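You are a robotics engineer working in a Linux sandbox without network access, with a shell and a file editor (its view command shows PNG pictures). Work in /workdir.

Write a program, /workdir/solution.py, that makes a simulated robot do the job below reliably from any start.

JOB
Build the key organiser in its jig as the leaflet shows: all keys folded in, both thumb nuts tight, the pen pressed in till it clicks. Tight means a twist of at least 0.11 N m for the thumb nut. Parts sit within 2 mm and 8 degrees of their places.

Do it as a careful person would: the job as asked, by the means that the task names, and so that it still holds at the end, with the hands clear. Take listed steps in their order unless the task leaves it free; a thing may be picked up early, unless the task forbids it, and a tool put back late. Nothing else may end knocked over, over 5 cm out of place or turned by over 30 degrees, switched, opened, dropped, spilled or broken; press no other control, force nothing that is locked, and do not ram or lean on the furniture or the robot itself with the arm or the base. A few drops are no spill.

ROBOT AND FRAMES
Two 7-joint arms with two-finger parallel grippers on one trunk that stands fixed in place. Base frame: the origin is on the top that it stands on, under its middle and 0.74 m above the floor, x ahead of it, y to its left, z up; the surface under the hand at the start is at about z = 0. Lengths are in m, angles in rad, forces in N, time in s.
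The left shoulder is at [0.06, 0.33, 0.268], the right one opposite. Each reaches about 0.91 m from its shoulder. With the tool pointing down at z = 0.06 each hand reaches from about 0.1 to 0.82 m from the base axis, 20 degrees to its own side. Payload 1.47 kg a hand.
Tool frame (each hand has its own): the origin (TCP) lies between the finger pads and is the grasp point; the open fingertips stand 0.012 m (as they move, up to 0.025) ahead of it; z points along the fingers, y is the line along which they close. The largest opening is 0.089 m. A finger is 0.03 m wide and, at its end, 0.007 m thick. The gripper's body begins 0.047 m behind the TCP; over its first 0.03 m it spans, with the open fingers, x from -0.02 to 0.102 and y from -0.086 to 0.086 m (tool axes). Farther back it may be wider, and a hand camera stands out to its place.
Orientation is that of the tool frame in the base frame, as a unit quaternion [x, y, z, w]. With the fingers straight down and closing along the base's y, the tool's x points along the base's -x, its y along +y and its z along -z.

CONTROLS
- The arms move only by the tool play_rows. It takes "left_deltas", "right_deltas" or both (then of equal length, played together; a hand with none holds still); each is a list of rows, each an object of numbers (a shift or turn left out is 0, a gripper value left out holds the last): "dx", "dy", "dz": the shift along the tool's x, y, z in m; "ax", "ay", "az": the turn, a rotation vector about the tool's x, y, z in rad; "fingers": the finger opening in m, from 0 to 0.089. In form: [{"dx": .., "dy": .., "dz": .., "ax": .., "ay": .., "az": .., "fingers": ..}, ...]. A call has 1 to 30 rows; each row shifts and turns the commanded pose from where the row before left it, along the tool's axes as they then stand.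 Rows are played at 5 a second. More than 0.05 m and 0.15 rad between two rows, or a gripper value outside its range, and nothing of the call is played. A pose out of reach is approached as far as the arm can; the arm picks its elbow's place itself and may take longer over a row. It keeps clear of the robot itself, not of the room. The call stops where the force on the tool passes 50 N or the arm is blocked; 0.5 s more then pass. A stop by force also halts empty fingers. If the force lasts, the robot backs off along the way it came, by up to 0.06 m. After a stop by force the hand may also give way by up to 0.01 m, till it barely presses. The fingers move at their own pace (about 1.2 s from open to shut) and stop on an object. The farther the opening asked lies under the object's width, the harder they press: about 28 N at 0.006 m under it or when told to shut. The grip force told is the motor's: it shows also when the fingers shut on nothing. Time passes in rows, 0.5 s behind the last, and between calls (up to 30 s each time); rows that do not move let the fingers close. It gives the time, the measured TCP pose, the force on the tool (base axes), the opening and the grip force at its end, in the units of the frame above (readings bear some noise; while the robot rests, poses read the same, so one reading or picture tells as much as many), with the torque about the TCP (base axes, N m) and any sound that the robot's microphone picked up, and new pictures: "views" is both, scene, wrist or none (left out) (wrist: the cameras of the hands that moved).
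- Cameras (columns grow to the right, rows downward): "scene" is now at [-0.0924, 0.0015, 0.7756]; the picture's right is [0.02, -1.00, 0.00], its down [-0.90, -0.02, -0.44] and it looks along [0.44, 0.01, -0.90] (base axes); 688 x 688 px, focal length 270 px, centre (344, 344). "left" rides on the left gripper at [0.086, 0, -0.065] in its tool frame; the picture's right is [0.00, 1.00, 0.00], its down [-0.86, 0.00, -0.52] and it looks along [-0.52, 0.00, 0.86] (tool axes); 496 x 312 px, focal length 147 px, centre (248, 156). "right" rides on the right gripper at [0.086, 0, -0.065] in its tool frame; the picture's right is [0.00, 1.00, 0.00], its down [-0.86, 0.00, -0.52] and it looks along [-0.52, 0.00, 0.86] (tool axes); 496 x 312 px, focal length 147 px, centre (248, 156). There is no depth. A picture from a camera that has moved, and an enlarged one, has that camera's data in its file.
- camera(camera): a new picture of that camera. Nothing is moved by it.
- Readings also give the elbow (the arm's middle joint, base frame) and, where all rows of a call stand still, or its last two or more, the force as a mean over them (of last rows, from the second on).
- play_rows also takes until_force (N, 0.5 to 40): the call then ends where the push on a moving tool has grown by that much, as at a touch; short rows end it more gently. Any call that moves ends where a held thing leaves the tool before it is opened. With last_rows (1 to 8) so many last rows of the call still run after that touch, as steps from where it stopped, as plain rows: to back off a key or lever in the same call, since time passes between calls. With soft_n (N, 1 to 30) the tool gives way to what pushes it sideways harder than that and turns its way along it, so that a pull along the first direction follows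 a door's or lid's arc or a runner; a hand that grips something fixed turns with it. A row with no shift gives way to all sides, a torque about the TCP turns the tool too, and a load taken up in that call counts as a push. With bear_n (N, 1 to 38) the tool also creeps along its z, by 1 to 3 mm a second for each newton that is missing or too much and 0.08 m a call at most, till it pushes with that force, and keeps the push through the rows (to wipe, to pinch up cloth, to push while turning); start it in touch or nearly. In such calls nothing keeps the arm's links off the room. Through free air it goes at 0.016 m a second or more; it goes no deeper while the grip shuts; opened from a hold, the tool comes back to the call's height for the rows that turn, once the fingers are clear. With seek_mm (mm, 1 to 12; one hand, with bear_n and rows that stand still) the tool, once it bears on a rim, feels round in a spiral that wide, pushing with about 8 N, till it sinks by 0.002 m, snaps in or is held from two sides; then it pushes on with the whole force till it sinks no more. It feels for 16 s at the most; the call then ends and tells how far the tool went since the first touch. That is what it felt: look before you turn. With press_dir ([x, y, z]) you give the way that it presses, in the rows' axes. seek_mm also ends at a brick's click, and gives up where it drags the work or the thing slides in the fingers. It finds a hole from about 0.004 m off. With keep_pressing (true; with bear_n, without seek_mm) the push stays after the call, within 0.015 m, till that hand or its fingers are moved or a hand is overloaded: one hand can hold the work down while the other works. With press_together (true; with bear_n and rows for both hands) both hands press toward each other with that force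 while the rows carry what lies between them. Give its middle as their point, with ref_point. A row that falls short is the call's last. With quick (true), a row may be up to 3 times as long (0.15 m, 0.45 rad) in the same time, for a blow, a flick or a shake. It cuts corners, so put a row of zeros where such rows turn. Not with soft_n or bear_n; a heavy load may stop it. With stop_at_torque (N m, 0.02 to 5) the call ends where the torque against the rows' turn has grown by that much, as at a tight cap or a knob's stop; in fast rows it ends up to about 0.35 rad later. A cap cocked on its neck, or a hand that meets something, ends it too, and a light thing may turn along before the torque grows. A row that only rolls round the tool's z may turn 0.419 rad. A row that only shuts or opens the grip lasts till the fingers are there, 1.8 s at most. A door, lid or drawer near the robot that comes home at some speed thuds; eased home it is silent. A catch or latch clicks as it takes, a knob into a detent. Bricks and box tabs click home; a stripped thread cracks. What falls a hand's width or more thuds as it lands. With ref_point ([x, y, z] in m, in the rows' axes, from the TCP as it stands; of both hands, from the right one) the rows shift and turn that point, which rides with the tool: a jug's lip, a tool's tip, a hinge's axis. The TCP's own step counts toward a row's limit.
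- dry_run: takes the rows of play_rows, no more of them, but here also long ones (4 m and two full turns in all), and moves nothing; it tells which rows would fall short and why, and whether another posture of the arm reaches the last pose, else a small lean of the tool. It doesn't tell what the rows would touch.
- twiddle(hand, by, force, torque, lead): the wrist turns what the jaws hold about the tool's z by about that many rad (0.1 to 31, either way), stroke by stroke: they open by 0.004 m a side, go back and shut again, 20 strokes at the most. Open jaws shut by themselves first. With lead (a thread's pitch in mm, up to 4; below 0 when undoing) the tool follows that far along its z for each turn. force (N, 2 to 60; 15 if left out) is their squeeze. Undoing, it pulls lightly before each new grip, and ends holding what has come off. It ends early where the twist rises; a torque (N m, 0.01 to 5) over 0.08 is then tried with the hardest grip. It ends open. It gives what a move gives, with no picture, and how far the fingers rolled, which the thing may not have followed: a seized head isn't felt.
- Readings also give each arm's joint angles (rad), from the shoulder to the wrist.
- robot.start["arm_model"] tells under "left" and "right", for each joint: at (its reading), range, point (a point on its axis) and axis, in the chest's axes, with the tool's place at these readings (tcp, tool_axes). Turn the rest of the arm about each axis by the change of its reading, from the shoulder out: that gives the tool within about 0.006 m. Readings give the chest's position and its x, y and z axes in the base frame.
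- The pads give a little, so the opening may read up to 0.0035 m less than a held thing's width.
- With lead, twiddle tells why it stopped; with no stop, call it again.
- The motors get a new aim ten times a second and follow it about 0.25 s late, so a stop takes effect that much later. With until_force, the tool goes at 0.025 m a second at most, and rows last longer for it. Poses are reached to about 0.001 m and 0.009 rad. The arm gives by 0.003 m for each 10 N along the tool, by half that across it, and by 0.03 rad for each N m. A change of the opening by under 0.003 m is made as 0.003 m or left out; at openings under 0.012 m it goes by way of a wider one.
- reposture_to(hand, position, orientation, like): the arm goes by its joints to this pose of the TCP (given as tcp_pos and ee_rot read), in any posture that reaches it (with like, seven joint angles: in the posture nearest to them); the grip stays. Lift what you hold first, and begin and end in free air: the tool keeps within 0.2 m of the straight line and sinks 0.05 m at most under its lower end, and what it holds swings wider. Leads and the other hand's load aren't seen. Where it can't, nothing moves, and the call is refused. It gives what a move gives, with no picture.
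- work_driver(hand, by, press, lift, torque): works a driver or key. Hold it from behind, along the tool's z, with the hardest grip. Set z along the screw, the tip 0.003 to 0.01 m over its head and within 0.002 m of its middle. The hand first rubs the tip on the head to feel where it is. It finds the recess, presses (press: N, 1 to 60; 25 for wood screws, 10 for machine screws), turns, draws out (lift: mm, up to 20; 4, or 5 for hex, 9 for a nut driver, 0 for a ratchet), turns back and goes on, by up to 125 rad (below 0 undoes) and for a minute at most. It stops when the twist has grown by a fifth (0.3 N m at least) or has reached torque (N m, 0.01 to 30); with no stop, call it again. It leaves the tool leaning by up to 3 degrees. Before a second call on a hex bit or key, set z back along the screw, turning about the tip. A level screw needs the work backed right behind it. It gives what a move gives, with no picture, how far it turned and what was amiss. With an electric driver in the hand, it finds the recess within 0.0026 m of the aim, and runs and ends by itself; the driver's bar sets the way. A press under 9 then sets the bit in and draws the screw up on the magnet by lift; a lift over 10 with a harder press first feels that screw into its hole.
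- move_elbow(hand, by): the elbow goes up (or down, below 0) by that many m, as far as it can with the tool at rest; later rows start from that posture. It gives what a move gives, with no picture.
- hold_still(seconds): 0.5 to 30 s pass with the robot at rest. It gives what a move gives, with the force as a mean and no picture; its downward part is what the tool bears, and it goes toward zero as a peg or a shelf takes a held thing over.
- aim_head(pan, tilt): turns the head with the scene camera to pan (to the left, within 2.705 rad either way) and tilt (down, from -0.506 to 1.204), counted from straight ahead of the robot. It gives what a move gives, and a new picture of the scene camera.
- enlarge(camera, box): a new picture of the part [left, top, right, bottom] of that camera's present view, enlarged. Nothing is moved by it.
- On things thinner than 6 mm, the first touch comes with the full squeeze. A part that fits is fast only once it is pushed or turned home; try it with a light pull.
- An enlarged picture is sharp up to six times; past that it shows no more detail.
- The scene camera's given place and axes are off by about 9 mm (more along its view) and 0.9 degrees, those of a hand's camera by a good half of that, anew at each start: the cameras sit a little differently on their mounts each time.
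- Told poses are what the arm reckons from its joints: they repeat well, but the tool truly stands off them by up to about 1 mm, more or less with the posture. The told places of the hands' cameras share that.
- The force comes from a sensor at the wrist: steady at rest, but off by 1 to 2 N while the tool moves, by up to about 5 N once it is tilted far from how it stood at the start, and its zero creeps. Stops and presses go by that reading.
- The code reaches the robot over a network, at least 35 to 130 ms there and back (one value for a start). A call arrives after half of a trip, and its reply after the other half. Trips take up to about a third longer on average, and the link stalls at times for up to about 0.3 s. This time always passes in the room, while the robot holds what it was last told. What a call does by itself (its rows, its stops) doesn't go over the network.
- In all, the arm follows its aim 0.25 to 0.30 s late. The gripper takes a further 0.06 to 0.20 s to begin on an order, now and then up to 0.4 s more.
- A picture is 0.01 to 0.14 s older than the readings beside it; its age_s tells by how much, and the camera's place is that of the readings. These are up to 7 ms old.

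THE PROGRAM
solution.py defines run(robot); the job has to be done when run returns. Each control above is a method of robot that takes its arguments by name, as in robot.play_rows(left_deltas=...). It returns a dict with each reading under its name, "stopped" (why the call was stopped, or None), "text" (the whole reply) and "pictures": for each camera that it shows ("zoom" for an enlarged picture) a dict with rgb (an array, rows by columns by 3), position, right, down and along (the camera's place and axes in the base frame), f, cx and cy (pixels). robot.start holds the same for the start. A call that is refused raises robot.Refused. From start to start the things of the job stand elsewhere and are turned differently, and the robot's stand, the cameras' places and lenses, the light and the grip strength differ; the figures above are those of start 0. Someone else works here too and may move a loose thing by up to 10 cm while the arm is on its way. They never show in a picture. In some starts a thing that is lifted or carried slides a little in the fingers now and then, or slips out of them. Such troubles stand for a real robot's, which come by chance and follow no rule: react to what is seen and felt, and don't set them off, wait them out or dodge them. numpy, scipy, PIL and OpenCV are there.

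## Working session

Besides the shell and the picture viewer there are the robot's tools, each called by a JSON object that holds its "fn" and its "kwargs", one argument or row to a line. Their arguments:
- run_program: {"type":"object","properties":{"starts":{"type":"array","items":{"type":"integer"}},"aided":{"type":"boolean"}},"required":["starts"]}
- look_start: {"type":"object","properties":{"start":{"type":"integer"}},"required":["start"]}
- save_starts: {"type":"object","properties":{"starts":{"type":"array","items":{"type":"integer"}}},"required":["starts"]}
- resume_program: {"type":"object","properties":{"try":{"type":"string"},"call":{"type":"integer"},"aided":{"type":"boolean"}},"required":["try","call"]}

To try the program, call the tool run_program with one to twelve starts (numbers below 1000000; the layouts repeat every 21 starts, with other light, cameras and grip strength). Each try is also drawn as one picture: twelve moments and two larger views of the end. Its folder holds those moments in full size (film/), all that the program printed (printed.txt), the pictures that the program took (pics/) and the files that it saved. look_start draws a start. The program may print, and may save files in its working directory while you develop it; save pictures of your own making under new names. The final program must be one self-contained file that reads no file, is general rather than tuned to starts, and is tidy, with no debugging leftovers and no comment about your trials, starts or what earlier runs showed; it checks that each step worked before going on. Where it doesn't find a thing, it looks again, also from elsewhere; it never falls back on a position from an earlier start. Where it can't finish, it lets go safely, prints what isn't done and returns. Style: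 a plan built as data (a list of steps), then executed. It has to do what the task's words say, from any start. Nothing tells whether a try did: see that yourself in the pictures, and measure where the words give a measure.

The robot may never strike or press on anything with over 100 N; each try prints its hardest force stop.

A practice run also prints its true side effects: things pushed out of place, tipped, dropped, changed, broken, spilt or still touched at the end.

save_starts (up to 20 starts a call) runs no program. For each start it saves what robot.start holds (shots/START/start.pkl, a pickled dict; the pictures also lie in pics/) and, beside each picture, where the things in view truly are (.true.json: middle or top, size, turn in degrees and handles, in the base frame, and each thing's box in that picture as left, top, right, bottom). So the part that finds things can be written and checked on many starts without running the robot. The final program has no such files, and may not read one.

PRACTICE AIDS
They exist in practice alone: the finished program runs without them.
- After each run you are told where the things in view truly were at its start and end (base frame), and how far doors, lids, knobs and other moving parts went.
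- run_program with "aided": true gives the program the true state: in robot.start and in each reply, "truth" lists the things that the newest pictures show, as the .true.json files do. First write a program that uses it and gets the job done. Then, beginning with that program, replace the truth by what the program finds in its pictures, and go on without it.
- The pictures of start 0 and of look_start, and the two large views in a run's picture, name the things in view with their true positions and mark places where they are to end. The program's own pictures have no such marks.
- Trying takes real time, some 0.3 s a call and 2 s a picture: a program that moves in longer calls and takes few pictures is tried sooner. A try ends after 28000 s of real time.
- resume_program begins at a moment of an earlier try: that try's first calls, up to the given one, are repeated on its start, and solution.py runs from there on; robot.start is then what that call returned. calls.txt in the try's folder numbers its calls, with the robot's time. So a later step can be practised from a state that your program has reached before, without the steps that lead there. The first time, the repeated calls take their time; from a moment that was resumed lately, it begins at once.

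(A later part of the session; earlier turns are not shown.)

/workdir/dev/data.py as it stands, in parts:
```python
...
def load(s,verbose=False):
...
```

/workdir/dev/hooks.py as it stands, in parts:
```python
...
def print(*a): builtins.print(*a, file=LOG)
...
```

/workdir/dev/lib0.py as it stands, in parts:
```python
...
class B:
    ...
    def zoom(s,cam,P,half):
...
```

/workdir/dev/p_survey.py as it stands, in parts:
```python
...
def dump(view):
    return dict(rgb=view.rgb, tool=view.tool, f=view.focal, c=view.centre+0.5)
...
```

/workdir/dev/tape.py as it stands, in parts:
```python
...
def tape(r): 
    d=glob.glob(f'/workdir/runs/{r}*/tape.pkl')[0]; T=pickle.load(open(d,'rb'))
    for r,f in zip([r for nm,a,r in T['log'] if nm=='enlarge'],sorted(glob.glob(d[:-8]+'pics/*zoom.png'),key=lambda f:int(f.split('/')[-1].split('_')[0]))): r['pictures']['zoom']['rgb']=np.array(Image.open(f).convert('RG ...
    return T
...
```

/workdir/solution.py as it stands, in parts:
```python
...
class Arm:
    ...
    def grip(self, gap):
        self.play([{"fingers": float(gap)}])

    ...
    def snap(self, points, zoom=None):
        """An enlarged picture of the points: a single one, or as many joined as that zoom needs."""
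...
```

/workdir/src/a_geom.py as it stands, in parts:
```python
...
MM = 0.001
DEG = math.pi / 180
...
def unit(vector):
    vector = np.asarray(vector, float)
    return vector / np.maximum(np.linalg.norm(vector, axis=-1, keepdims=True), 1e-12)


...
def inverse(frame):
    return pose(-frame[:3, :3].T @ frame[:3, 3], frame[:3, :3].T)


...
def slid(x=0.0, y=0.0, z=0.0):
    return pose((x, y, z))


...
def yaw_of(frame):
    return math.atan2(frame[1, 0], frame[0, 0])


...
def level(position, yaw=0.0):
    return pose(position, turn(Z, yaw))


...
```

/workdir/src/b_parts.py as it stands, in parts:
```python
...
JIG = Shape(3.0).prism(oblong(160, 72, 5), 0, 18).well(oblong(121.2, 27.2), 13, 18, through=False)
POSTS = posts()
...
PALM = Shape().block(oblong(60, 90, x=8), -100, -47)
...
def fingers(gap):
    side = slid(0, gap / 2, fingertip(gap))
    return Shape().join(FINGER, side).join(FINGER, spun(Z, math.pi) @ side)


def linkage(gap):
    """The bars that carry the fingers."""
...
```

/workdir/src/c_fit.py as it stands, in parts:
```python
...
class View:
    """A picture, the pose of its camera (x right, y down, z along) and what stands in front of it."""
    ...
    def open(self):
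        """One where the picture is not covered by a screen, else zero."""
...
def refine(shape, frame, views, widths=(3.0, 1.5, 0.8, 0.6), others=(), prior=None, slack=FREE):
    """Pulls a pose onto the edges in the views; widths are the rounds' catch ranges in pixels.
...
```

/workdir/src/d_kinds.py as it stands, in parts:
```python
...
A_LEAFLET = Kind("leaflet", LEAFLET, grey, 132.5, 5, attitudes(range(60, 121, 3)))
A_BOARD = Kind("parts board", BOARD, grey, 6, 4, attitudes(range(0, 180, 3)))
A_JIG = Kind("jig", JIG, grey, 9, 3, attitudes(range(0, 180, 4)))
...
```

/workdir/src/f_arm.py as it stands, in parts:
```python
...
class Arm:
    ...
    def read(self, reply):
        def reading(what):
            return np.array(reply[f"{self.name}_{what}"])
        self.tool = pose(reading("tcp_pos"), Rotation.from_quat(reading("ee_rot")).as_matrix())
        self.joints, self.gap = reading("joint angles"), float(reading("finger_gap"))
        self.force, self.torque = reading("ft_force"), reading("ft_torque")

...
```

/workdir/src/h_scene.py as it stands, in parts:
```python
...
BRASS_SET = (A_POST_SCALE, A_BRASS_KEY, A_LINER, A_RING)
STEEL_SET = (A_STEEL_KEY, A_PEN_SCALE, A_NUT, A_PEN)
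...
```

```bash
cd /workdir; cat dev/hooks.py dev/build.py dev/tape.py dev/lg dev/sub.py dev/probe.py dev/all.py; ls runs; cat dev/p_floor.py | head -50
```

```text
# dev only: records every reply, can replay a recording, prints diagnostics
import pickle, time, traceback, os, zlib
np.set_printoptions(precision=2, suppress=True, linewidth=200)
REPLAY = None  # (path, number of calls)
import faulthandler, builtins
LOG = open('log.txt', 'w', buffering=1); faulthandler.enable(LOG)
def print(*a): builtins.print(*a, file=LOG)
U6 = np.array([MM] * 3 + [DEG] * 3)
class Tape:
    def __init__(s, robot, old=None, upto=0):
        s.robot, s.log, s.old, s.upto = robot, [], old, upto
        s.Refused = robot.Refused
        s.start = old['start'] if old else robot.start
        s.truth = []
    def __getattr__(s, name):
        def f(**a):
            n = len(s.log)
            if s.old and n < s.upto:
                nm, _, r = s.old['log'][n]
                if nm != name: raise SystemExit(f'replay differs at call {n + 1}: {nm} vs {name}')
            else:
                try: r = getattr(s.robot, name)(**a)
                except s.Refused as e: r = str(e)
            s.log.append((name, a, r))
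            if isinstance(r, str): print(f'  #{n + 1} {name} refused: {r[:200]}'); raise s.Refused(r)
            if r.get('truth'): s.truth = r['truth']
            if r.get('stopped') and 'until_force' not in a: print(f'  #{n + 1} {name} stopped: {r["stopped"][:110]}')
            for k in r:
                if 'sound' in k and r[k]: print(f'  #{n + 1} sound: {r[k]}')
            return r
        return f
TAPE = None
def wrap(cls, name, after):
    f = getattr(cls, name)
    def g(*a, **k):
        r = f(*a, **k); after(r, *a, **k); return r
    setattr(cls, name, g)
def no(): return f' #{len(TAPE.log)}'
def brief(t): return f'{t.kind.name[:7]} {t.merit:.2f} {(t.centre * 1000).round().astype(int).tolist()} t{tilt_of(t.frame) / DEG:.0f}'
wrap(Scene, 'find_fixtures', lambda r, s: print(no(), 'fixtures', [brief(t) for t in [s.jig] + s.boards + s.mover.standing]))
wrap(Scene, 'take_stock', lambda r, s, c, kinds, v: print(no(), 'stock', [brief(t) for t in s.loose if t.kind in kinds]))
wrap(Scene, 'confirm', lambda r, s, arm, t: print(no(), 'confirm', arm.name, brief(t), len(t.views)))
wrap(Builder, 'go_over', lambda r, s, *a: print(no(), 'over', r[0].name, r[1].use, f'cost {r[1].cost:.1f} w{r[1].hold.width / MM:.0f} lean{math.acos(min(1, -r[1].tool[2, 2])) / DEG:.0f}', 'floor' * bool(r[1].on_floor), r[0].joints))
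wrap(Builder, 'close_on', lambda r, s, arm, t, o: print(no(), f'closed gap {arm.gap / MM:.1f} bite {bite(o.hold) / MM:.1f} grip-plan', (offset_of(t.grip, inverse(o.hold.tool)) / U6)[:3]))
wrap(Scene, 'is_seated', lambda r, s, t, v: print(no(), 'seated', r, round(s.last[0], 2), s.last[1] / U6))
wrap(Builder, 'lay_down', lambda r, s, arm: print(no(), 'laid', brief(s.scene.loose[-1])))
wrap(Builder, 'hand_over', lambda r, s, arm: print(no(), 'handed over'))
_sh = Builder.sight_held
def sight_held(s, arm, view):
    before = arm.held.grip; _sh(s, arm, view)
    print(no(), 'held', offset_of(arm.held.grip, before) / U6, f'{likeness(arm.held.kind, arm.held.frame, [view]):.2f} gap {arm.gap / MM:.1f}')
Builder.sight_held = sight_held
_sj = Scene.sight_jig
def sight_jig(s, view):
    before = s.jig.frame; r = _sj(s, view)
    print(no(), 'jig', r, offset_of(s.jig.frame, before) / U6, f'z{s.jig.frame[2, 3] / MM:.1f} sup {support(JIG, s.jig.frame, [view], s.screens())[0]:.2f}',
          *(('posts', (inverse(s.jig.frame) @ s.base)[:2, 3] / MM, round(yaw_of(inverse(s.jig.frame) @ s.base) / DEG, 2), np.round(support(POSTS, s.base, [view], s.screens(s.built[0])), 2)) if s.built and r else ()))
    return r
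Scene.sight_jig = sight_jig
wrap(Builder, 'lower', lambda r, s, arm, step, *a: print(no(), f'lowered to {r:.1f} of {step.entry:.1f} F', arm.force, 'off', (inverse(s.scene.base @ step.seat) @ arm.held.frame)[:2, 3] / MM, f't={TAPE.log[-1][2]["time_s"]}'))
KINDS = {k.name: k for k in (A_LEAFLET, A_BOARD, A_JIG) + BRASS_SET + STEEL_SET}
STATES = []
def pack(t): return dict(kind=t.kind.name, frame=t.frame, merit=t.merit, seat=getattr(t, 'seat', None), shape='B' if t.shape is BRASS_BOARD else 'S' if t.shape is STEEL_BOARD else None)
def unpack(d):
    t = Thing(KINDS[d['kind']], d['frame'], [], d['merit']); t.seat = d['seat']
    if d['shape']: t.shape = dict(B=BRASS_BOARD, S=STEEL_BOARD)[d['shape']]
    return t
_do = Builder.do
def do(s, step):
    c = s.scene; n = next(i for i, e in enumerate(PLAN) if e is step)
    if n < SKIP[0]: return True
    STATES.append(dict(step=n, call=len(TAPE.log) + SKIP[1], mounts=[a.mount for a in s.arms], aims=[a.aim for a in s.arms], jig=pack(c.jig), base=c.base, sides=s.mover.sides,
                       **{k: [pack(t) for t in v] for k, v in dict(boards=c.boards, loose=c.loose, built=c.built, standing=s.mover.standing).items()}))
    return _do(s, step)
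Builder.do = do
SKIP = [0, 0]
def restore(c, st):
    for a, m, aim in zip(c.arms, st['mounts'], st['aims']): a.mount, a.aim = m, aim; a.read(TAPE.robot.start)
    c.jig, c.base, c.mover.sides = unpack(st['jig']), st['base'], st['sides']
    c.boards, c.loose, c.built, c.mover.standing = ([unpack(d) for d in st[k]] for k in ('boards', 'loose', 'built', 'standing'))
    for b in c.boards: c.homes.update(dict.fromkeys(BRASS_SET if b.shape is BRASS_BOARD else STEEL_SET, b))
    for t in c.built: c.wanted[t.kind] -= 1
RESUME = None
_run = run
def run(robot):
    global TAPE
    TAPE = Tape(robot)
    if RESUME:
        TAPE.start, st = pickle.loads(zlib.decompress(RESUME))
        for p in TAPE.start['pictures'].values(): p['rgb'] = np.zeros(p['rgb'], 'u1')
        SKIP[:] = st['step'], st['call']; Scene.survey = lambda c: restore(c, st)
    t = time.process_time()
    try: _run(TAPE)
    except BaseException: print(traceback.format_exc()[-1500:])
    finally:
        builtins.print('END', *open('log.txt').read().splitlines()[-1:])
        print('calls', len(TAPE.log), 'cpu', round(time.process_time() - t), 'time', next((r['time_s'] for _, _, r in TAPE.log[::-1] if 'time_s' in r and not isinstance(r, str)), 0))
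        for nm, a, r in TAPE.log:
            if nm == 'enlarge' and not isinstance(r, str): r['pictures']['zoom']['rgb'] = None
        start = dict(TAPE.start); start['pictures'] = {k: dict(p, rgb=p['rgb'].shape) for k, p in start['pictures'].items()}
        pickle.dump(dict(start=start, log=TAPE.log, states=STATES), open('tape.pkl', 'wb'))
import sys,glob,pickle,zlib
# python3 dev/build.py [hooks.py ...] [RUN_startS:STEP] : concatenates src into solution.py; RUN:STEP embeds the state for resume_program
files=sorted(glob.glob('/workdir/src/*.py'))
text=''.join(open(f).read() for f in files)
for extra in sys.argv[1:]:
    if ':' in extra:
        run,step=extra.split(':'); T=pickle.load(open(f'/workdir/runs/{run}/tape.pkl','rb'))
        st=[s for s in T['states'] if s['step']==int(step)][0]
        text+=f'\nRESUME = {zlib.compress(pickle.dumps((T["start"],st)))!r}\n'; print('resume',run,'call',st['call'])
    else: text+='\n\n'+open(extra).read()
open('/workdir/solution.py','w').write(text)
compile(text,'solution.py','exec'); print(len(text.splitlines()),'lines')
exec(open('/workdir/dev/all.py').read())
def tape(r): 
    d=glob.glob(f'/workdir/runs/{r}*/tape.pkl')[0]; T=pickle.load(open(d,'rb'))
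    for r,f in zip([r for nm,a,r in T['log'] if nm=='enlarge'],sorted(glob.glob(d[:-8]+'pics/*zoom.png'),key=lambda f:int(f.split('/')[-1].split('_')[0]))): r['pictures']['zoom']['rgb']=np.array(Image.open(f).convert('RGB'))
    return T
def show(T,a,b,h=None,n=260):
    for i in range(a-1,min(b,len(T['log']))):
        nm,ar,r=T['log'][i]
        if isinstance(r,str): print(i+1,nm,'REFUSED',r[:n]); continue
        if nm in('enlarge','dry_run'): continue
        k=h or ('left' if 'left_deltas' in ar or ar.get('hand')=='left' else 'right')
        rows=ar.get(k+'_deltas',[])
        print(i+1,nm,k[0],len(rows),{a:b for a,b in ar.items() if 'deltas' not in a and a not in('hand','position','orientation','like')},r['time_s'],np.array(r[k+'_tcp_pos'])*1000,'F',r[k+'_ft_force'],'T',r[k+'_ft_torque'],'g',round(r[k+'_finger_gap']*1000,1),(r['stopped'] or '')[:n])
def pics(T,idx,k=1): return [cv2.resize(T['log'][i-1][2]['pictures']['zoom']['rgb'],None,fx=k,fy=k,interpolation=cv2.INTER_AREA) for i in idx]
def aims(T):
    """yields call number, hand, rows, args, aim, tool, reply"""
    aim={}; last={}
    for i,(nm,ar,r) in enumerate(T['log']):
        if isinstance(r,str) or nm in('enlarge','dry_run'): continue
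        for k in ('left','right'):
            tool=pose(r[k+'_tcp_pos'],Rotation.from_quat(r[k+'_ee_rot']).as_matrix())
            if nm=='reposture_to' and ar['hand']==k: aim[k]=pose(ar['position'],Rotation.from_quat(ar['orientation']).as_matrix())
            elif k+'_deltas' in ar and k in aim:
                for row in ar[k+'_deltas']: aim[k]=aim[k]@pose([row.get(c,0) for c in('dx','dy','dz')],turn([row.get(c,0) for c in('ax','ay','az')],1))
            else: continue
            yield i+1,k,nm,ar,aim[k],tool,r
            if r['stopped']: aim[k]=tool
def snap_at(T,n):
    """the joined picture whose last tile is call n"""
    log=T['log']; i=n-1; idx=[]
    while log[i][0]=='enlarge': idx.insert(0,i); i-=1
    boxes=np.array([log[i][1]['box'] for i in idx]); cols=len(set(boxes[:,0]))
    ims=[log[i][2]['pictures']['zoom']['rgb'] for i in idx]
    return np.vstack([np.hstack(ims[k:k+cols]) for k in range(0,len(ims),cols)])
def fit(im,w=620): return cv2.resize(im,None,fx=w/im.shape[1],fy=w/im.shape[1],interpolation=cv2.INTER_AREA)
#!/bin/bash
# dev/lg RUN [all] : the log without routine lines
for d in /workdir/runs/$1*; do echo "== $(basename $d)"; if [ -n "$2" ]; then grep -v "NOT DONE" $d/log.txt; else grep -v -E "NOT DONE|^done|jig True|confirm|closed gap|held \[|stock|seated True|over (left|right) fit|lowered to [0-5]\.|fixtures" $d/log.txt; fi | cut -c1-210 | uniq -c | sed 's/^ *1 //' ; done
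def sub(p,a,b):
    p='/workdir/src/'+p if '/' not in p else p
    t=open(p).read(); assert t.count(a)==1,(p,a[:60],t.count(a)); open(p,'w').write(t.replace(a,b))
import sys,glob,pickle,zlib
# python3 dev/probe.py probe.py RUN : src + probe, with START (arm model, pictures) of that run for resume_program
text=''.join(open(f).read() for f in sorted(glob.glob('/workdir/src/*.py')))
T=pickle.load(open(f'/workdir/runs/{sys.argv[2]}/tape.pkl','rb')); s={k:T['start'][k] for k in ('arm_model','pictures','chest position','chest axes')}
text+=f'\nimport pickle,zlib\nSTART=pickle.loads(zlib.decompress({zlib.compress(pickle.dumps(s))!r}))\nfor _p in START["pictures"].values(): _p["rgb"]=np.zeros(_p["rgb"],"u1")\nnp.set_printoptions(precision=2,suppress=True)\n'+open(sys.argv[1]).read()
open('/workdir/solution.py','w').write(text)
import glob,pickle,json,time,sys
for _f in sorted(glob.glob('/workdir/src/*.py')): exec(compile(open(_f).read(),_f,'exec'))
from PIL import Image
np.set_printoptions(precision=3,suppress=True,linewidth=200)
def draw(view,items,k=1,others=()):
    im=cv2.resize(view.rgb,None,fx=k,fy=k,interpolation=cv2.INTER_CUBIC if k>=1 else cv2.INTER_AREA)
    for sh,fr in items:
        t=trace(sh,fr,view,others)
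        for p,r in zip(t.pixels,t.rim): cv2.circle(im,tuple(((p+0.5)*k*16-8).astype(int)),10,(0,255,0) if r else (255,255,0),-1,cv2.LINE_AA,4)
    return im
def sheet(ims,cols,out='/workdir/pics/m.png'):
    H=max(i.shape[0] for i in ims);W=max(i.shape[1] for i in ims); m=np.zeros((H*math.ceil(len(ims)/cols),W*cols,3),'u1')
    for n,i in enumerate(ims):
        if i.ndim==2: i=np.dstack([(i*255).clip(0,255).astype('u1')]*3)
        m[n//cols*H:,n%cols*W:][:i.shape[0],:i.shape[1]]=i
    Image.fromarray(m).save(out)
def start_of(s): return pickle.load(open(f'/workdir/shots/{s}/start.pkl','rb'))
002_start0
003_start0
004_start0
005_start0
006_start0
007_start0
008_start0
008_start17
009_start11
009_start12
009_start13
009_start14
009_start16
009_start19
009_start2
009_start6
009_start8
009_start9
010_start0
011_start0
012_start0
012_start15
012_start3
012_start5
013_start15
014_start3
015_start3
016_start3
017_start0
017_start15
017_start18
017_start5
def run(robot):
    arms = []
    robot.start.update(START)
    arms += [Arm(robot, n, arms) for n in ('left', 'right')]
    a = arms[0]
    def p(tag): print(tag, (a.tool[:3, 3] * 1000).round(1), a.force, round(a.gap * 1000, 1))
    flat = pose(a.tool[:3, 3] * (1, 1, 0), a.tool[:3, :3])
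    flat = righted(flat @ FINGERS_DOWN) @ FINGERS_DOWN
    for lean in (-40, -25, -52):
        def at(h): 
            t = flat @ spun(Y, lean * DEG) @ slid(np.sign(lean) * 14 * MM, 0, -(fingertip(0.03) - 1.5 * MM))
            return shifted(t, Z * h * MM)
        a.move(shifted(a.aim, 30 * MM * Z))
        a.move(at(40), gap=0.036)
        a.reach(at(10))
        a.feel(at(-6), 3); p(f'lean {lean} touch'); print((a.tool[:3, 3] - at(0)[:3, 3]) / MM, (inverse(a.tool)[:3, :3] @ Z).round(2))
        a.play([{}] * 3, bear_n=5, press_dir=(-a.tool[2, :3]).tolist(), keep_pressing=True); p(' bear')
        for g in (0.0295, 0.0245, 0.02):
            a.play([{'fingers': g}], bear_n=5, press_dir=(-a.tool[2, :3]).tolist(), keep_pressing=True); p(f' {g}')
        a.aim = a.tool
        if a.gap > 0.023:
            a.move(shifted(a.aim, 12 * MM * Z), stride=4 * MM); p('lift')
            a.move(shifted(a.aim, 20 * MM * Z)); p('lift')
            robot.enlarge(camera='left', box=[120, 70, 376, 231])
            a.feel(shifted(a.aim, -35 * MM * Z), 3); p('back')
            a.grip(0.036)
```

```bash
cd /workdir; dev/lg 017_start18 all | cut -c1-220 | head -150; ls runs/017_start18
```

```text
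== 017_start18
 #13 fixtures ['jig 1.15 [388, 130, 10] t0', 'parts b 1.10 [358, 382, 5] t0', 'parts b 1.73 [357, -161, 5] t0', 'leaflet 0.81 [580, 103, 133] t0']
 #25 stock ['liner 2.57 [378, 383, 17] t0', 'spacer  2.52 [285, 333, 19] t0', 'spacer  2.50 [329, 334, 19] t0', 'post sc 2.38 [475, 377, 23] t7', 'brass k 2.35 [328, 409, 18] t0', 'brass k 2.19 [283, 408, 18] t
 #25 stock ['steel k 2.43 [329, -133, 18] t0', 'steel k 2.43 [285, -133, 19] t0', 'pen sca 2.37 [429, -160, 20] t0', 'thumb n 2.28 [329, -254, 8] t19', 'thumb n 1.96 [281, -184, 14] t0', 'pen 1.84 [237, -95, 3]
 #27 over left fit cost 0.7 w26 lean7  [-0.15  0.14  0.04  2.27 -0.02  0.86  2.79]
 #30 confirm left post sc 2.44 [476, 378, 23] t7 3
 #33 closed gap 25.9 bite 2.5 grip-plan [ 0.12 -0.04 -0.39]
 #46 held [-0.47  0.07  0.25 -0.09 -0.3   0.21] 2.28 gap 25.9
 #46 jig True [ 1.39  0.35 -0.72  0.01  0.34 -0.48] z-0.2 sup 0.78
 #48 lowered to 4.1 of 5.0 F [-0.6  0.6  0.9] off [-0.28  0.28] t=79.3
 #52 jig True [ 0.28  0.25 -0.33 -0.05 -0.17  0.15] z-0.5 sup 0.71 posts [-0.66  0.46] -0.02 [  0.68 132.  ]
 #52 seated True 2.42 [ 0.29  0.22  0.94 -0.13 -0.39 -0.01]
done: lay the post scale in the jig's pocket
 #54 over left fit cost 0.1 w22 lean0  [-0.35 -0.41  0.    2.87  0.    0.67  1.25]
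 #55 confirm left brass k 2.27 [327, 409, 18] t0 3
 #58 closed gap 21.9 bite 5.1 grip-plan [-0.12  0.01 -0.18]
 #64 held [-0.72  0.05  1.14 -0.07 -0.03 -0.46] 2.24 gap 21.9
 #64 jig True [-0.34 -0.18 -0.02 -0.07 -0.02 -0.  ] z-0.6 sup 0.69 posts [-1.05  0.41] -0.01 [ 0.83 81.  ]
 #66 lowered to 5.7 of 26.0 F [0.  0.4 1.1] off [-0.71  0.14] t=100.6
 #70 jig True [-0.15  0.23  0.03  0.02 -0.09 -0.03] z-0.5 sup 0.67 posts [-0.92  0.  ] -0.04 [  0.75 119.  ]
 #70 seated True 2.29 [-0.34  1.02  1.22 -0.15  0.42 -0.48]
done: put a brass key on its post, folded in
 #72 over left fit cost 0.1 w22 lean0  [-0.41 -0.6   0.01  3.    0.01  0.74  1.18]
 #73 confirm left brass k 2.26 [283, 409, 18] t0 3
 #76 closed gap 21.9 bite 5.1 grip-plan [-0.01  0.03 -0.29]
 #82 held [-1.14  0.04  0.97  0.39 -0.12 -0.05] 2.06 gap 21.9
 #82 jig True [ 0.7   0.4   0.19  0.21 -0.12  0.09] z-0.3 sup 0.63 posts [ 0.37 -0.11] -0.09 [ 0.76 82.  ]
 #84 lowered to 5.8 of 26.0 F [0.  0.6 1.3] off [-0.43  0.24] t=122.1
 #88 jig True [ 0.08  0.41 -0.23 -0.03 -0.02 -0.1 ] z-0.6 sup 0.57 posts [ 0.12 -0.37] 0.12 [  0.8 108. ]
 #88 seated True 2.36 [-0.75 -0.21  0.66  0.66 -0.07  0.24]
done: put a brass key on its post, folded in
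 #90 over left fit cost 0.1 w26 lean0  [-0.15 -0.25 -0.02  2.74 -0.01  0.65 -1.71]
 #93 confirm left liner 2.24 [378, 383, 17] t0 3
 #96 closed gap 25.9 bite 5.0 grip-plan [-0.29 -0.02 -0.09]
 #108 held [ 0.08 -0.05  0.9  -0.42 -0.63  0.15] 2.24 gap 25.9
 #108 jig True [-0.99 -1.86 -0.73 -0.18 -0.04 -0.44] z-1.3 sup 0.57 posts [-0.38 -0.2 ] 0.1 [  0.73 110.  ]
 #110 lowered to 25.6 of 23.8 F [-0.3  0.3  0.2] off [-0.35 -0.03] t=142.6
the liner missed the post
 #122 held [-0.09 -0.01  0.15 -0.11 -0.1  -0.04] 2.27 gap 25.9
 #122 jig True [ 1.04  1.52  1.1   0.2  -0.25  0.2 ] z-0.2 sup 0.58 posts [-0.26 -0.45] 0.04 [  0.66 111.  ]
 #124 lowered to 2.3 of 23.8 F [-0.6  0.5 -0.1] off [-0.16 -0.37] t=152.0
 #128 jig True [-0.32 -0.35 -0.43  0.07  0.49  0.02] z-0.6 sup 0.60 posts [ 0.   -0.18] 0.34 [  0.74 101.  ]
 #128 seated True 2.49 [-0.18 -0.38  1.66 -0.47 -0.41 -0.23]
done: put the liner on the posts
 #131 over left fit cost 0.1 w22 lean0  [ 1.03  0.35 -0.01  2.01 -0.    0.79 -0.54]
 #132 confirm left steel k 2.36 [330, -133, 18] t0 3
 #135 closed gap 21.9 bite 5.1 grip-plan [ 0.07  0.01 -0.29]
 #145 held [-0.19  0.06  0.78  0.45 -0.34  0.09] 1.52 gap 21.9
 #145 jig True [-0.03  0.2   0.23 -0.16 -0.19  0.16] z-0.4 sup 0.77 posts [-0.57 -0.42] -0.18 [  0.71 101.  ]
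 #147 lowered to 5.9 of 21.8 F [-0.4  0.9  1.2] off [ 0.35 -0.13] t=174.6
 #152 jig True [-0.1   0.19  0.09 -0.07 -0.15  0.19] z-0.3 sup 0.57 posts [-0.38 -0.61] -0.1 [ 0.61 97.  ]
 #152 seated True 2.33 [-0.07  0.21  1.43 -0.42  0.09 -0.41]
done: put a steel key on its post, folded in
 #154 over right fit cost 0.1 w22 lean0  [ 0.72 -0.29  0.04  2.78  0.02  0.66  2.31]
 #156 confirm right steel k 2.32 [285, -133, 18] t0 3
 #159 closed gap 21.9 bite 5.1 grip-plan [-0.02 -0.02 -0.15]
 #167 held [-0.83 -0.07  1.25 -0.39 -0.82 -0.15] 1.75 gap 21.9
 #167 jig True [ 0.04  0.05 -0.66 -0.06  0.26  0.06] z-1.0 sup 0.82 posts [-0.5  -0.65] -0.09 [ 0.68 97.  ]
 #169 lowered to 21.0 of 21.8 F [-0.4 -0.1  0. ] off [ 0.32 -0.12] t=198.4
the steel key missed the post
 #176 held [-0.32 -0.01  0.33 -0.12 -0.41 -0.03] 1.71 gap 21.9
 #176 jig True [ 0.08 -0.19 -0.11 -0.06  0.02 -0.02] z-1.1 sup 0.82 posts [ 0.39 -0.62] -0.11 [ 0.66 97.  ]
 #178 lowered to 21.8 of 21.8 F [-0.7 -0.8  0.8] off [ 0.2  -0.52] t=204.4
  #179 play_rows stopped: stopped in row 2 (right hand): it sank and bears again, or is held from two sides; the commanded pose is now t
 #184 jig True [-0.24  0.04  0.47 -0.04 -0.16 -0.  ] z-0.6 sup 0.75 posts [ 0.42 -0.59] 0.02 [ 0.71 93.  ]
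 #184 seated False 2.34 [ 0.59  0.82  3.12  1.63 -0.89 -0.34]
 #188 jig True [ 0.06  0.35 -0.07  0.29 -0.03 -0.07] z-0.7 sup 0.73 posts [ 0.74 -0.85] 0.02 [ 0.67 93.  ]
 #188 seated True 2.43 [-0.29 -0.39  2.28  0.14  0.14 -0.34]
done: put a steel key on its post, folded in
 #190 over left fit cost 0.1 w18 lean0  [ 0.01 -0.46 -0.02  2.92 -0.01  0.69 -1.58]
 #191 confirm left spacer  2.43 [329, 334, 18] t0 3
 #194 closed gap 18.1 bite 5.0 grip-plan [-0.56  0.03 -0.01]
      2 the spacer ring does not sit in the fingers as it should
 #213 laid spacer  2.43 [260, 79, 2] t0
 #216 over right fit cost 0.1 w18 lean0  [ 1.24  1.01  0.01  0.89 -0.01  1.24  1.25]
 #217 confirm right spacer  2.44 [286, 333, 20] t0 1
 #220 closed gap 18.1 bite 5.0 grip-plan [-0.61 -0.   -0.11]
      2 the spacer ring does not sit in the fingers as it should
 #241 laid spacer  2.44 [321, 0, 2] t0
 #243 over right fit cost 1.5 w18 lean0 floor [ 1.09  0.16  0.03  2.27 -0.01  0.71  0.6 ]
 #244 confirm right spacer  2.31 [260, 81, 2] t0 1
 #247 closed gap 18.1 bite 1.5 grip-plan [-1.05 -0.    0.04]
      2 the spacer ring does not sit in the fingers as it should
 #269 laid spacer  2.31 [240, 0, 2] t0
calls 270 cpu 71 time 290.4
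calls.txt
film
film.png
log.txt
pics
printed.txt
solution.py
tape.pkl
```

```bash
cd /workdir; export OMP_NUM_THREADS=1; cat > /tmp/a.py <<'E'
exec(open('/workdir/dev/tape.py').read())
T=pickle.load(open('/workdir/runs/017_start18/tape.pkl','rb'))
for i,(nm,a,r) in enumerate(T['log']):
    if not isinstance(r,str) and r.get('truth') and i+1 in (52,188): 
        print(i+1); 
        for t in r['truth']: print('  ',json.dumps(t)[:260])
for s in T['states']: print(s['step'],s['call'],s['jig']['frame'][:3,3]*1000, yaw_of(s['jig']['frame'])/DEG, None if s['base'] is None else s['base'][:3,3]*1000)
E
python3 /tmp/a.py
```

```text
52
   {"name": "key jig", "centre": [0.39, 0.131, 0.009], "size": [0.16, 0.072, 0.018], "yaw": -113.0, "tilt": 0, "foot_top_z": [0.0, 0.018]}
   {"name": "post scale", "centre": [0.39, 0.131, 0.029], "size": [0.12, 0.026, 0.032], "yaw": -113.0, "tilt": 0, "foot_top_z": [0.013, 0.046]}
   {"name": "brass door key", "centre": [0.328, 0.41, 0.017], "size": [0.054, 0.022, 0.002], "yaw": -89.0, "tilt": 0, "foot_top_z": [0.016, 0.018]}
   {"name": "brass door key", "centre": [0.283, 0.409, 0.017], "size": [0.054, 0.022, 0.002], "yaw": -89.0, "tilt": 0, "foot_top_z": [0.016, 0.018]}
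   {"name": "steel door key", "centre": [0.33, -0.132, 0.017], "size": [0.054, 0.022, 0.002], "yaw": -90.0, "tilt": 0, "foot_top_z": [0.016, 0.018]}
   {"name": "steel door key", "centre": [0.285, -0.132, 0.017], "size": [0.054, 0.022, 0.002], "yaw": -90.0, "tilt": 0, "foot_top_z": [0.016, 0.018]}
   {"name": "liner plate", "centre": [0.378, 0.383, 0.017], "size": [0.12, 0.026, 0.002], "yaw": -89.0, "tilt": 0, "foot_top_z": [0.016, 0.018]}
   {"name": "spacer ring", "centre": [0.33, 0.334, 0.018], "size": [0.018, 0.018, 0.003], "yaw": -89.0, "tilt": 0, "foot_top_z": [0.016, 0.019]}
   {"name": "spacer ring", "centre": [0.285, 0.333, 0.018], "size": [0.018, 0.018, 0.003], "yaw": -89.0, "tilt": 0, "foot_top_z": [0.016, 0.019]}
   {"name": "pen scale", "centre": [0.43, -0.16, 0.02], "size": [0.12, 0.026, 0.008], "yaw": -90.0, "tilt": 0, "foot_top_z": [0.016, 0.024]}
   {"name": "thumb nut", "centre": [0.281, -0.184, 0.014], "size": [0.02, 0.02, 0.012], "yaw": -175.0, "tilt": 0, "foot_top_z": [0.008, 0.02]}
   {"name": "thumb nut", "centre": [0.329, -0.254, 0.008], "size": [0.02, 0.02, 0.012], "yaw": 68.0, "tilt": 21, "foot_top_z": [-0.002, 0.018]}
   {"name": "mini pen", "centre": [0.237, -0.096, 0.003], "size": [0.062, 0.006, 0.013], "yaw": 83.0, "tilt": 90, "foot_top_z": [0.0, 0.006]}
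   {"name": "key organiser leaflet", "centre": [0.581, 0.104, 0.133], "size": [0.42, 0.193, 0.265], "yaw": -89.0, "tilt": 0, "foot_top_z": [0.0, 0.265]}
   {"name": "key organiser parts board", "centre": [0.36, -0.16, 0.008], "size": [0.17, 0.21, 0.016], "yaw": -90.0, "tilt": 0, "foot_top_z": [0.0, 0.016]}
   {"name": "key organiser parts board", "centre": [0.358, 0.383, 0.009], "size": [0.17, 0.21, 0.019], "yaw": -89.0, "tilt": 0, "foot_top_z": [0.0, 0.019]}
188
   {"name": "key jig", "centre": [0.39, 0.131, 0.009], "size": [0.16, 0.072, 0.018], "yaw": -113.0, "tilt": 0, "foot_top_z": [0.0, 0.018]}
   {"name": "post scale", "centre": [0.391, 0.131, 0.029], "size": [0.12, 0.026, 0.032], "yaw": -113.0, "tilt": 0, "foot_top_z": [0.013, 0.046]}
   {"name": "brass door key", "centre": [0.402, 0.16, 0.021], "size": [0.054, 0.022, 0.002], "yaw": -113.0, "tilt": 0, "foot_top_z": [0.02, 0.022]}
   {"name": "brass door key", "centre": [0.378, 0.102, 0.021], "size": [0.054, 0.022, 0.002], "yaw": 67.0, "tilt": 0, "foot_top_z": [0.02, 0.022]}
   {"name": "steel door key", "centre": [0.403, 0.16, 0.026], "size": [0.054, 0.022, 0.002], "yaw": -113.0, "tilt": 0, "foot_top_z": [0.024, 0.027]}
   {"name": "steel door key", "centre": [0.379, 0.103, 0.026], "size": [0.054, 0.022, 0.002], "yaw": 67.0, "tilt": 0, "foot_top_z": [0.024, 0.027]}
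   {"name": "liner plate", "centre": [0.391, 0.131, 0.023], "size": [0.12, 0.026, 0.002], "yaw": -113.0, "tilt": 0, "foot_top_z": [0.022, 0.024]}
   {"name": "spacer ring", "centre": [0.33, 0.334, 0.018], "size": [0.018, 0.018, 0.003], "yaw": -89.0, "tilt": 0, "foot_top_z": [0.016, 0.019]}
   {"name": "spacer ring", "centre": [0.285, 0.333, 0.018], "size": [0.018, 0.018, 0.003], "yaw": -89.0, "tilt": 0, "foot_top_z": [0.016, 0.019]}
   {"name": "pen scale", "centre": [0.43, -0.16, 0.02], "size": [0.12, 0.026, 0.008], "yaw": -90.0, "tilt": 0, "foot_top_z": [0.016, 0.024]}
   {"name": "thumb nut", "centre": [0.281, -0.184, 0.014], "size": [0.02, 0.02, 0.012], "yaw": -175.0, "tilt": 0, "foot_top_z": [0.008, 0.02]}
   {"name": "thumb nut", "centre": [0.329, -0.254, 0.008], "size": [0.02, 0.02, 0.012], "yaw": 68.0, "tilt": 21, "foot_top_z": [-0.002, 0.018]}
   {"name": "mini pen", "centre": [0.237, -0.096, 0.003], "size": [0.062, 0.006, 0.013], "yaw": 83.0, "tilt": 90, "foot_top_z": [0.0, 0.006]}
   {"name": "key organiser leaflet", "centre": [0.581, 0.104, 0.133], "size": [0.42, 0.193, 0.265], "yaw": -89.0, "tilt": 0, "foot_top_z": [0.0, 0.265]}
   {"name": "key organiser parts board", "centre": [0.36, -0.16, 0.008], "size": [0.17, 0.21, 0.016], "yaw": -90.0, "tilt": 0, "foot_top_z": [0.0, 0.016]}
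   {"name": "key organiser parts board", "centre": [0.358, 0.383, 0.009], "size": [0.17, 0.21, 0.019], "yaw": -89.0, "tilt": 0, "foot_top_z": [0.0, 0.019]}
0 25 [388.248 129.749   0.5  ] 67.22228110957687 None
1 52 [389.918 130.347  -0.546] 66.8898388468627 [389.271 129.926  12.655]
2 70 [389.422 130.4    -0.537] 66.86210434380732 [389.071 129.573  12.652]
3 88 [390.2   131.209  -0.574] 66.8509290107175 [390.567 131.148  12.549]
4 128 [389.936 130.525  -0.627] 66.63360252700386 [390.122 130.416  12.522]
5 152 [389.805 130.916  -0.306] 66.98195447883472 [390.166 130.334  12.744]
6 188 [389.745 131.172  -0.673] 66.95265856954052 [390.789 131.499  12.428]
```

```bash
cd /workdir; export OMP_NUM_THREADS=1; cat > dev/replay.py <<'E'
# python3 dev/replay.py RUN : replays a run with the code it was run with; saves its views to runs/RUN/views.pkl
import sys,os,pickle,glob
import numpy as np
from PIL import Image
run=sys.argv[1]; d=f'/workdir/runs/{run}/'
T=pickle.load(open(d+'tape.pkl','rb'))
for r,f in zip([r for nm,a,r in T['log'] if nm=='enlarge'],sorted(glob.glob(d+'pics/*zoom.png'),key=lambda f:int(f.split('/')[-1].split('_')[0]))): r['pictures']['zoom']['rgb']=np.array(Image.open(f).convert('RGB'))
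for p in T['start']['pictures'].values(): p['rgb']=np.zeros(p['rgb'],'u1')
os.makedirs('/tmp/rp_'+run,exist_ok=True); os.chdir('/tmp/rp_'+run)
G={}; exec(compile(open(d+'solution.py').read(),'solution.py','exec'),G)
class Stub:
    class Refused(Exception): pass
    start=T['start']
    def __getattr__(s,n): raise SystemExit
G['TAPE']=tape=G['Tape'](Stub(),T,len(T['log']))
views=[]; snap=G['Arm'].snap
def rec(arm,*a,**k):
    v=snap(arm,*a,**k); h=arm.held
    views.append(dict(call=len(tape.log),arm=arm.name,gap=arm.gap,view=v,why=sys._getframe(1).f_code.co_name,held=h and h.kind.name,grip=h and h.grip.copy(),
        built=[(t.kind.name,t.seat) for t in B[0].scene.built],jig=B[0].scene.jig and B[0].scene.jig.frame.copy()))
    return v
G['Arm'].snap=rec
B=[]; init=G['Builder'].__init__
def i2(s,*a): B.append(s); init(s,*a)
G['Builder'].__init__=i2
try: G['_run'](tape)
except BaseException as e: print('ended',repr(e),len(tape.log))
for e in views:
    v=e.pop('view'); e.update(rgb=v.rgb,camera=v.camera,focal=v.focal,centre=v.centre+.5,tool=v.tool)
pickle.dump(views,open(d+'views.pkl','wb')); print(run,len(views),'views')
E
python3 dev/replay.py 017_start18 & python3 dev/replay.py 017_start15; wait
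```

```text
017_start15 36 views
```

```bash
cd /workdir; export OMP_NUM_THREADS=1; python3 dev/replay.py 017_start18; ls -la runs/017_start18 runs/017_start15 | grep views
```

```text
017_start18 38 views
-rw-r--r--  1 agent agent 43202685 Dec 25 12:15 views.pkl
-rw-r--r--  1 agent agent 49703877 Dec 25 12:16 views.pkl
```

```bash
cd /workdir; export OMP_NUM_THREADS=1; cat >> dev/tape.py <<'E'
KINDS={k.name:k for k in (A_LEAFLET,A_BOARD,A_JIG)+BRASS_SET+STEEL_SET}
U6=np.array([MM]*3+[DEG]*3)
def views_of_run(r):
    V=pickle.load(open(f'/workdir/runs/{r}/views.pkl','rb'))
    for e in V:
        v=View(e['rgb'],e['camera'],e['focal'],e['centre'],[(s,e['tool']) for s in (fingers(e['gap']),linkage(e['gap']),PALM)]); v.tool=e['tool']; e['view']=v
    return V
E
cat > /tmp/a.py <<'E'
exec(open('/workdir/dev/tape.py').read())
np.set_printoptions(precision=2)
for r in ('017_start18','017_start15'):
  V=views_of_run(r)
  for e in V:
    if e['why'] not in('present','inspect') or not e['built']: continue
    v=e['view']; base=e['jig']@slid(z=13.5*MM)
    held=[(KINDS[e['held']].shape,e['tool']@e['grip'])] if e['held'] else []
    built=[(KINDS[k].shape,base@s) for k,s in e['built']]
    j=refine(JIG,e['jig'],[v],(3,2,1.2,.8,.6),built+held,level(e['jig'][:3,3],yaw_of(e['jig'])),np.array([30*MM]*3+[.01*DEG]*2+[30*DEG]))
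    p0=level(j[:3,3]*(1,1,0)+Z*13.5*MM,yaw_of(j))
    p=refine(POSTS,p0,[v],(4,2.5,1.5,.8,.6,.6),built[1:]+held,p0,np.array([3*MM]*3+[.01*DEG]*2+[3*DEG]))
    k,s=e['built'][-1]; f0=p@s@slid(z=.5*MM)
    f=refine(KINDS[k].shape,f0,[v],(4,2.5,1.5,.8,.6,.6),built[:-1]+held,f0,np.array([3*MM]*3+[.01*DEG]*2+[3*DEG]))
    s=unit(j[:3,3]-v.camera[:3,3])
    print(e['call'],e['arm'][0],e['why'][:4],'sight',s,'jig',j[:3,3]/MM,round(yaw_of(j)/DEG,2),'posts',p[:3,3]/MM,round(yaw_of(p)/DEG,2),k[:7],(inverse(p@e['built'][-1][1])@f)[:3,3]/MM,round(f[2,3]/MM,2))
E
python3 /tmp/a.py
```

```text
52 l insp sight [-0.2  -0.43 -0.88] jig [389.96 130.34  -0.51] 66.91 posts [389.58 130.48  14.53] 66.84 post sc [-0.23 -0.04 -0.8 ] 13.73
64 l pres sight [-0.27 -0.6  -0.76] jig [389.38 129.49  -0.73] 66.93 posts [389.1  129.93  13.26] 66.87 post sc [ 0.3  -0.06  0.26] 13.52
70 l insp sight [-0.27 -0.59 -0.76] jig [389.25 130.56  -0.46] 66.68 posts [389.47 130.44  13.67] 66.83 brass k [-0.35 -0.7   0.81] 20.48
82 l pres sight [ 0.27  0.59 -0.76] jig [390.1  130.73  -0.31] 66.95 posts [390.08 130.49  13.44] 66.86 brass k [ 0.05 -1.08  0.6 ] 20.04
88 l insp sight [ 0.26  0.6  -0.76] jig [390.16 131.13  -0.48] 66.84 posts [390.12 130.16  13.56] 66.96 brass k [-0.1   0.61  0.61] 20.17
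108 l pres sight [-0.09  0.33 -0.94] jig [389.24 129.84  -1.6 ] 66.49 posts [389.27 128.97  12.36] 66.6 brass k [-0.37  0.82  0.29] 18.65
122 l pres sight [-0.08  0.32 -0.94] jig [390.23 130.89  -0.33] 66.61 posts [390.5  130.4   13.78] 66.84 brass k [-0.33  0.61  0.75] 20.53
128 l insp sight [ 0.21  0.42 -0.88] jig [390.09 130.48  -0.56] 66.51 posts [389.95 129.97  13.48] 66.94 liner [0.06 0.01 0.6 ] 22.28
145 l pres sight [-0.05  0.26 -0.96] jig [389.9  130.75  -0.42] 66.8 posts [390.16 130.07  13.65] 66.77 liner [0.14 0.14 0.17] 22.03
152 l insp sight [ 0.1   0.2  -0.97] jig [389.76 130.95  -0.27] 66.98 posts [390.03 130.11  14.  ] 66.93 steel k [-0.54 -0.11  0.03] 24.23
167 r pres sight [ 0.04 -0.25 -0.97] jig [389.84 130.95  -0.97] 67.06 posts [390.13 130.22  13.23] 67.11 steel k [-0.03 -0.12  1.19] 24.63
176 r pres sight [ 0.02 -0.24 -0.97] jig [389.91 130.76  -1.05] 67.04 posts [390.53 130.9   13.27] 67.08 steel k [ 0.16 -0.13  1.17] 24.63
184 r insp sight [-0.11 -0.17 -0.98] jig [389.61 130.83  -0.55] 67.01 posts [390.3  130.98  13.64] 67.03 steel k [ 0.62 -0.2   1.44] 25.28
188 l insp sight [ 0.27  0.48 -0.83] jig [389.69 131.12  -0.58] 66.96 posts [390.44 130.97  13.36] 66.92 steel k [-0.02 -0.01  1.54] 25.1
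201 l pres sight [ 0.1   0.19 -0.98] jig [390.03 130.82  -0.49] 66.85 posts [390.6  130.88  13.74] 66.88 steel k [ 0.3  -0.15  1.32] 25.26
206 l pres sight [ 0.1   0.19 -0.98] jig [389.86 130.52  -0.54] 66.86 posts [390.56 130.87  13.54] 66.87 steel k [ 0.3  -0.16  1.33] 25.07
228 r pres sight [-0.53 -0.26 -0.81] jig [388.99 129.96  -1.17] 66.9 posts [390.55 130.82  13.41] 66.87 steel k [ 0.42 -0.32  1.07] 24.68
234 r pres sight [-0.53 -0.26 -0.81] jig [389.34 130.02  -1.24] 66.98 posts [390.91 130.95  13.38] 67.01 steel k [ 0.24 -0.23  0.94] 24.53
255 r pres sight [-0.52 -0.27 -0.81] jig [389.4  129.93  -1.19] 66.99 posts [391.21 130.94  13.64] 66.88 steel k [ 0.14 -0.24  0.84] 24.68
261 r pres sight [-0.52 -0.27 -0.81] jig [389.18 129.95  -1.18] 67.02 posts [390.85 130.84  13.48] 66.96 steel k [ 0.34 -0.33  1.05] 24.73
62 l insp sight [-0.31 -0.38 -0.87] jig [281.96 103.63  -0.27] 48.75 posts [282.81 104.22  15.18] 48.75 post sc [-0.35 -0.07 -0.8 ] 14.38
74 l pres sight [-0.42 -0.5  -0.75] jig [282.47 103.6   -0.84] 48.59 posts [282.85 103.52  12.9 ] 48.59 post sc [ 0.51 -0.05  0.62] 13.52
80 l insp sight [-0.42 -0.5  -0.75] jig [281.69 103.72  -0.41] 48.38 posts [281.23 102.35  12.65] 48.54 brass k [-2.74  0.41  2.03] 20.68
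96 r pres sight [ 0.33  0.39 -0.86] jig [282.13 104.24  -0.69] 48.7 posts [282.3  104.07  13.47] 48.8 brass k [0.11 0.52 1.11] 20.58
102 r insp sight [ 0.31  0.36 -0.88] jig [282.09 104.01  -0.41] 48.63 posts [282.19 103.86  13.8 ] 48.69 brass k [-0.15  0.1   0.67] 20.47
121 l pres sight [ 0.4   0.16 -0.9 ] jig [282.57 104.07  -0.54] 48.65 posts [283.19 104.18  13.35] 48.65 brass k [-0.54  0.14  1.23] 20.58
127 l insp sight [ 0.3   0.37 -0.88] jig [282.82 104.15  -0.78] 48.41 posts [283.04 104.27  13.41] 48.64 liner [0.07 0.11 0.44] 22.05
140 l pres sight [ 0.02  0.29 -0.96] jig [282.59 103.96  -0.83] 48.57 posts [283.18 104.21  13.45] 48.71 liner [ 0.28 -0.09 -0.04] 21.61
147 l insp sight [ 0.14  0.19 -0.97] jig [282.53 103.93  -0.24] 48.56 posts [283.45 104.3   13.23] 48.69 steel k [-0.2   0.58  0.65] 24.09
160 l pres sight [-0.04 -0.29 -0.96] jig [282.02 103.65  -0.64] 48.46 posts [282.67 103.58  13.45] 48.5 steel k [-0.02  0.48  1.36] 25.01
167 l insp sight [-0.12 -0.16 -0.98] jig [281.89 103.84  -1.05] 48.52 posts [282.57 103.85  12.76] 48.44 steel k [-0.48 -0.49  1.25] 24.2
180 r pres sight [-0.41 -0.48 -0.78] jig [281.76 103.67  -0.45] 48.86 posts [281.79 103.37  11.54] 48.71 steel k [ 1.   -0.54  3.43] 25.17
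184 r pres sight [-0.42 -0.47 -0.78] jig [281.87 103.65  -0.89] 48.99 posts [282.75 104.46  13.37] 48.72 steel k [ 0.27 -0.54  1.65] 25.22
205 r pres sight [-0.58 -0.1  -0.81] jig [281.67 103.48  -0.69] 49.12 posts [281.37 103.68  11.33] 49.73 steel k [ 1.03 -1.41  3.76] 25.29
211 r pres sight [-0.58 -0.09 -0.81] jig [281.83 103.97  -0.5 ] 48.74 posts [281.79 104.16  11.9 ] 49.18 steel k [ 0.29 -1.01  2.87] 24.97
232 r pres sight [-0.58 -0.1  -0.81] jig [281.43 104.12  -1.21] 48.7 posts [282.6  104.29  13.15] 48.72 steel k [-0.39 -0.48  0.94] 24.29
238 r pres sight [-0.58 -0.09 -0.81] jig [281.42 103.87  -0.75] 48.74 posts [279.28 103.61   9.12] 49.83 steel k [ 2.03 -1.95  5.51] 24.83
```

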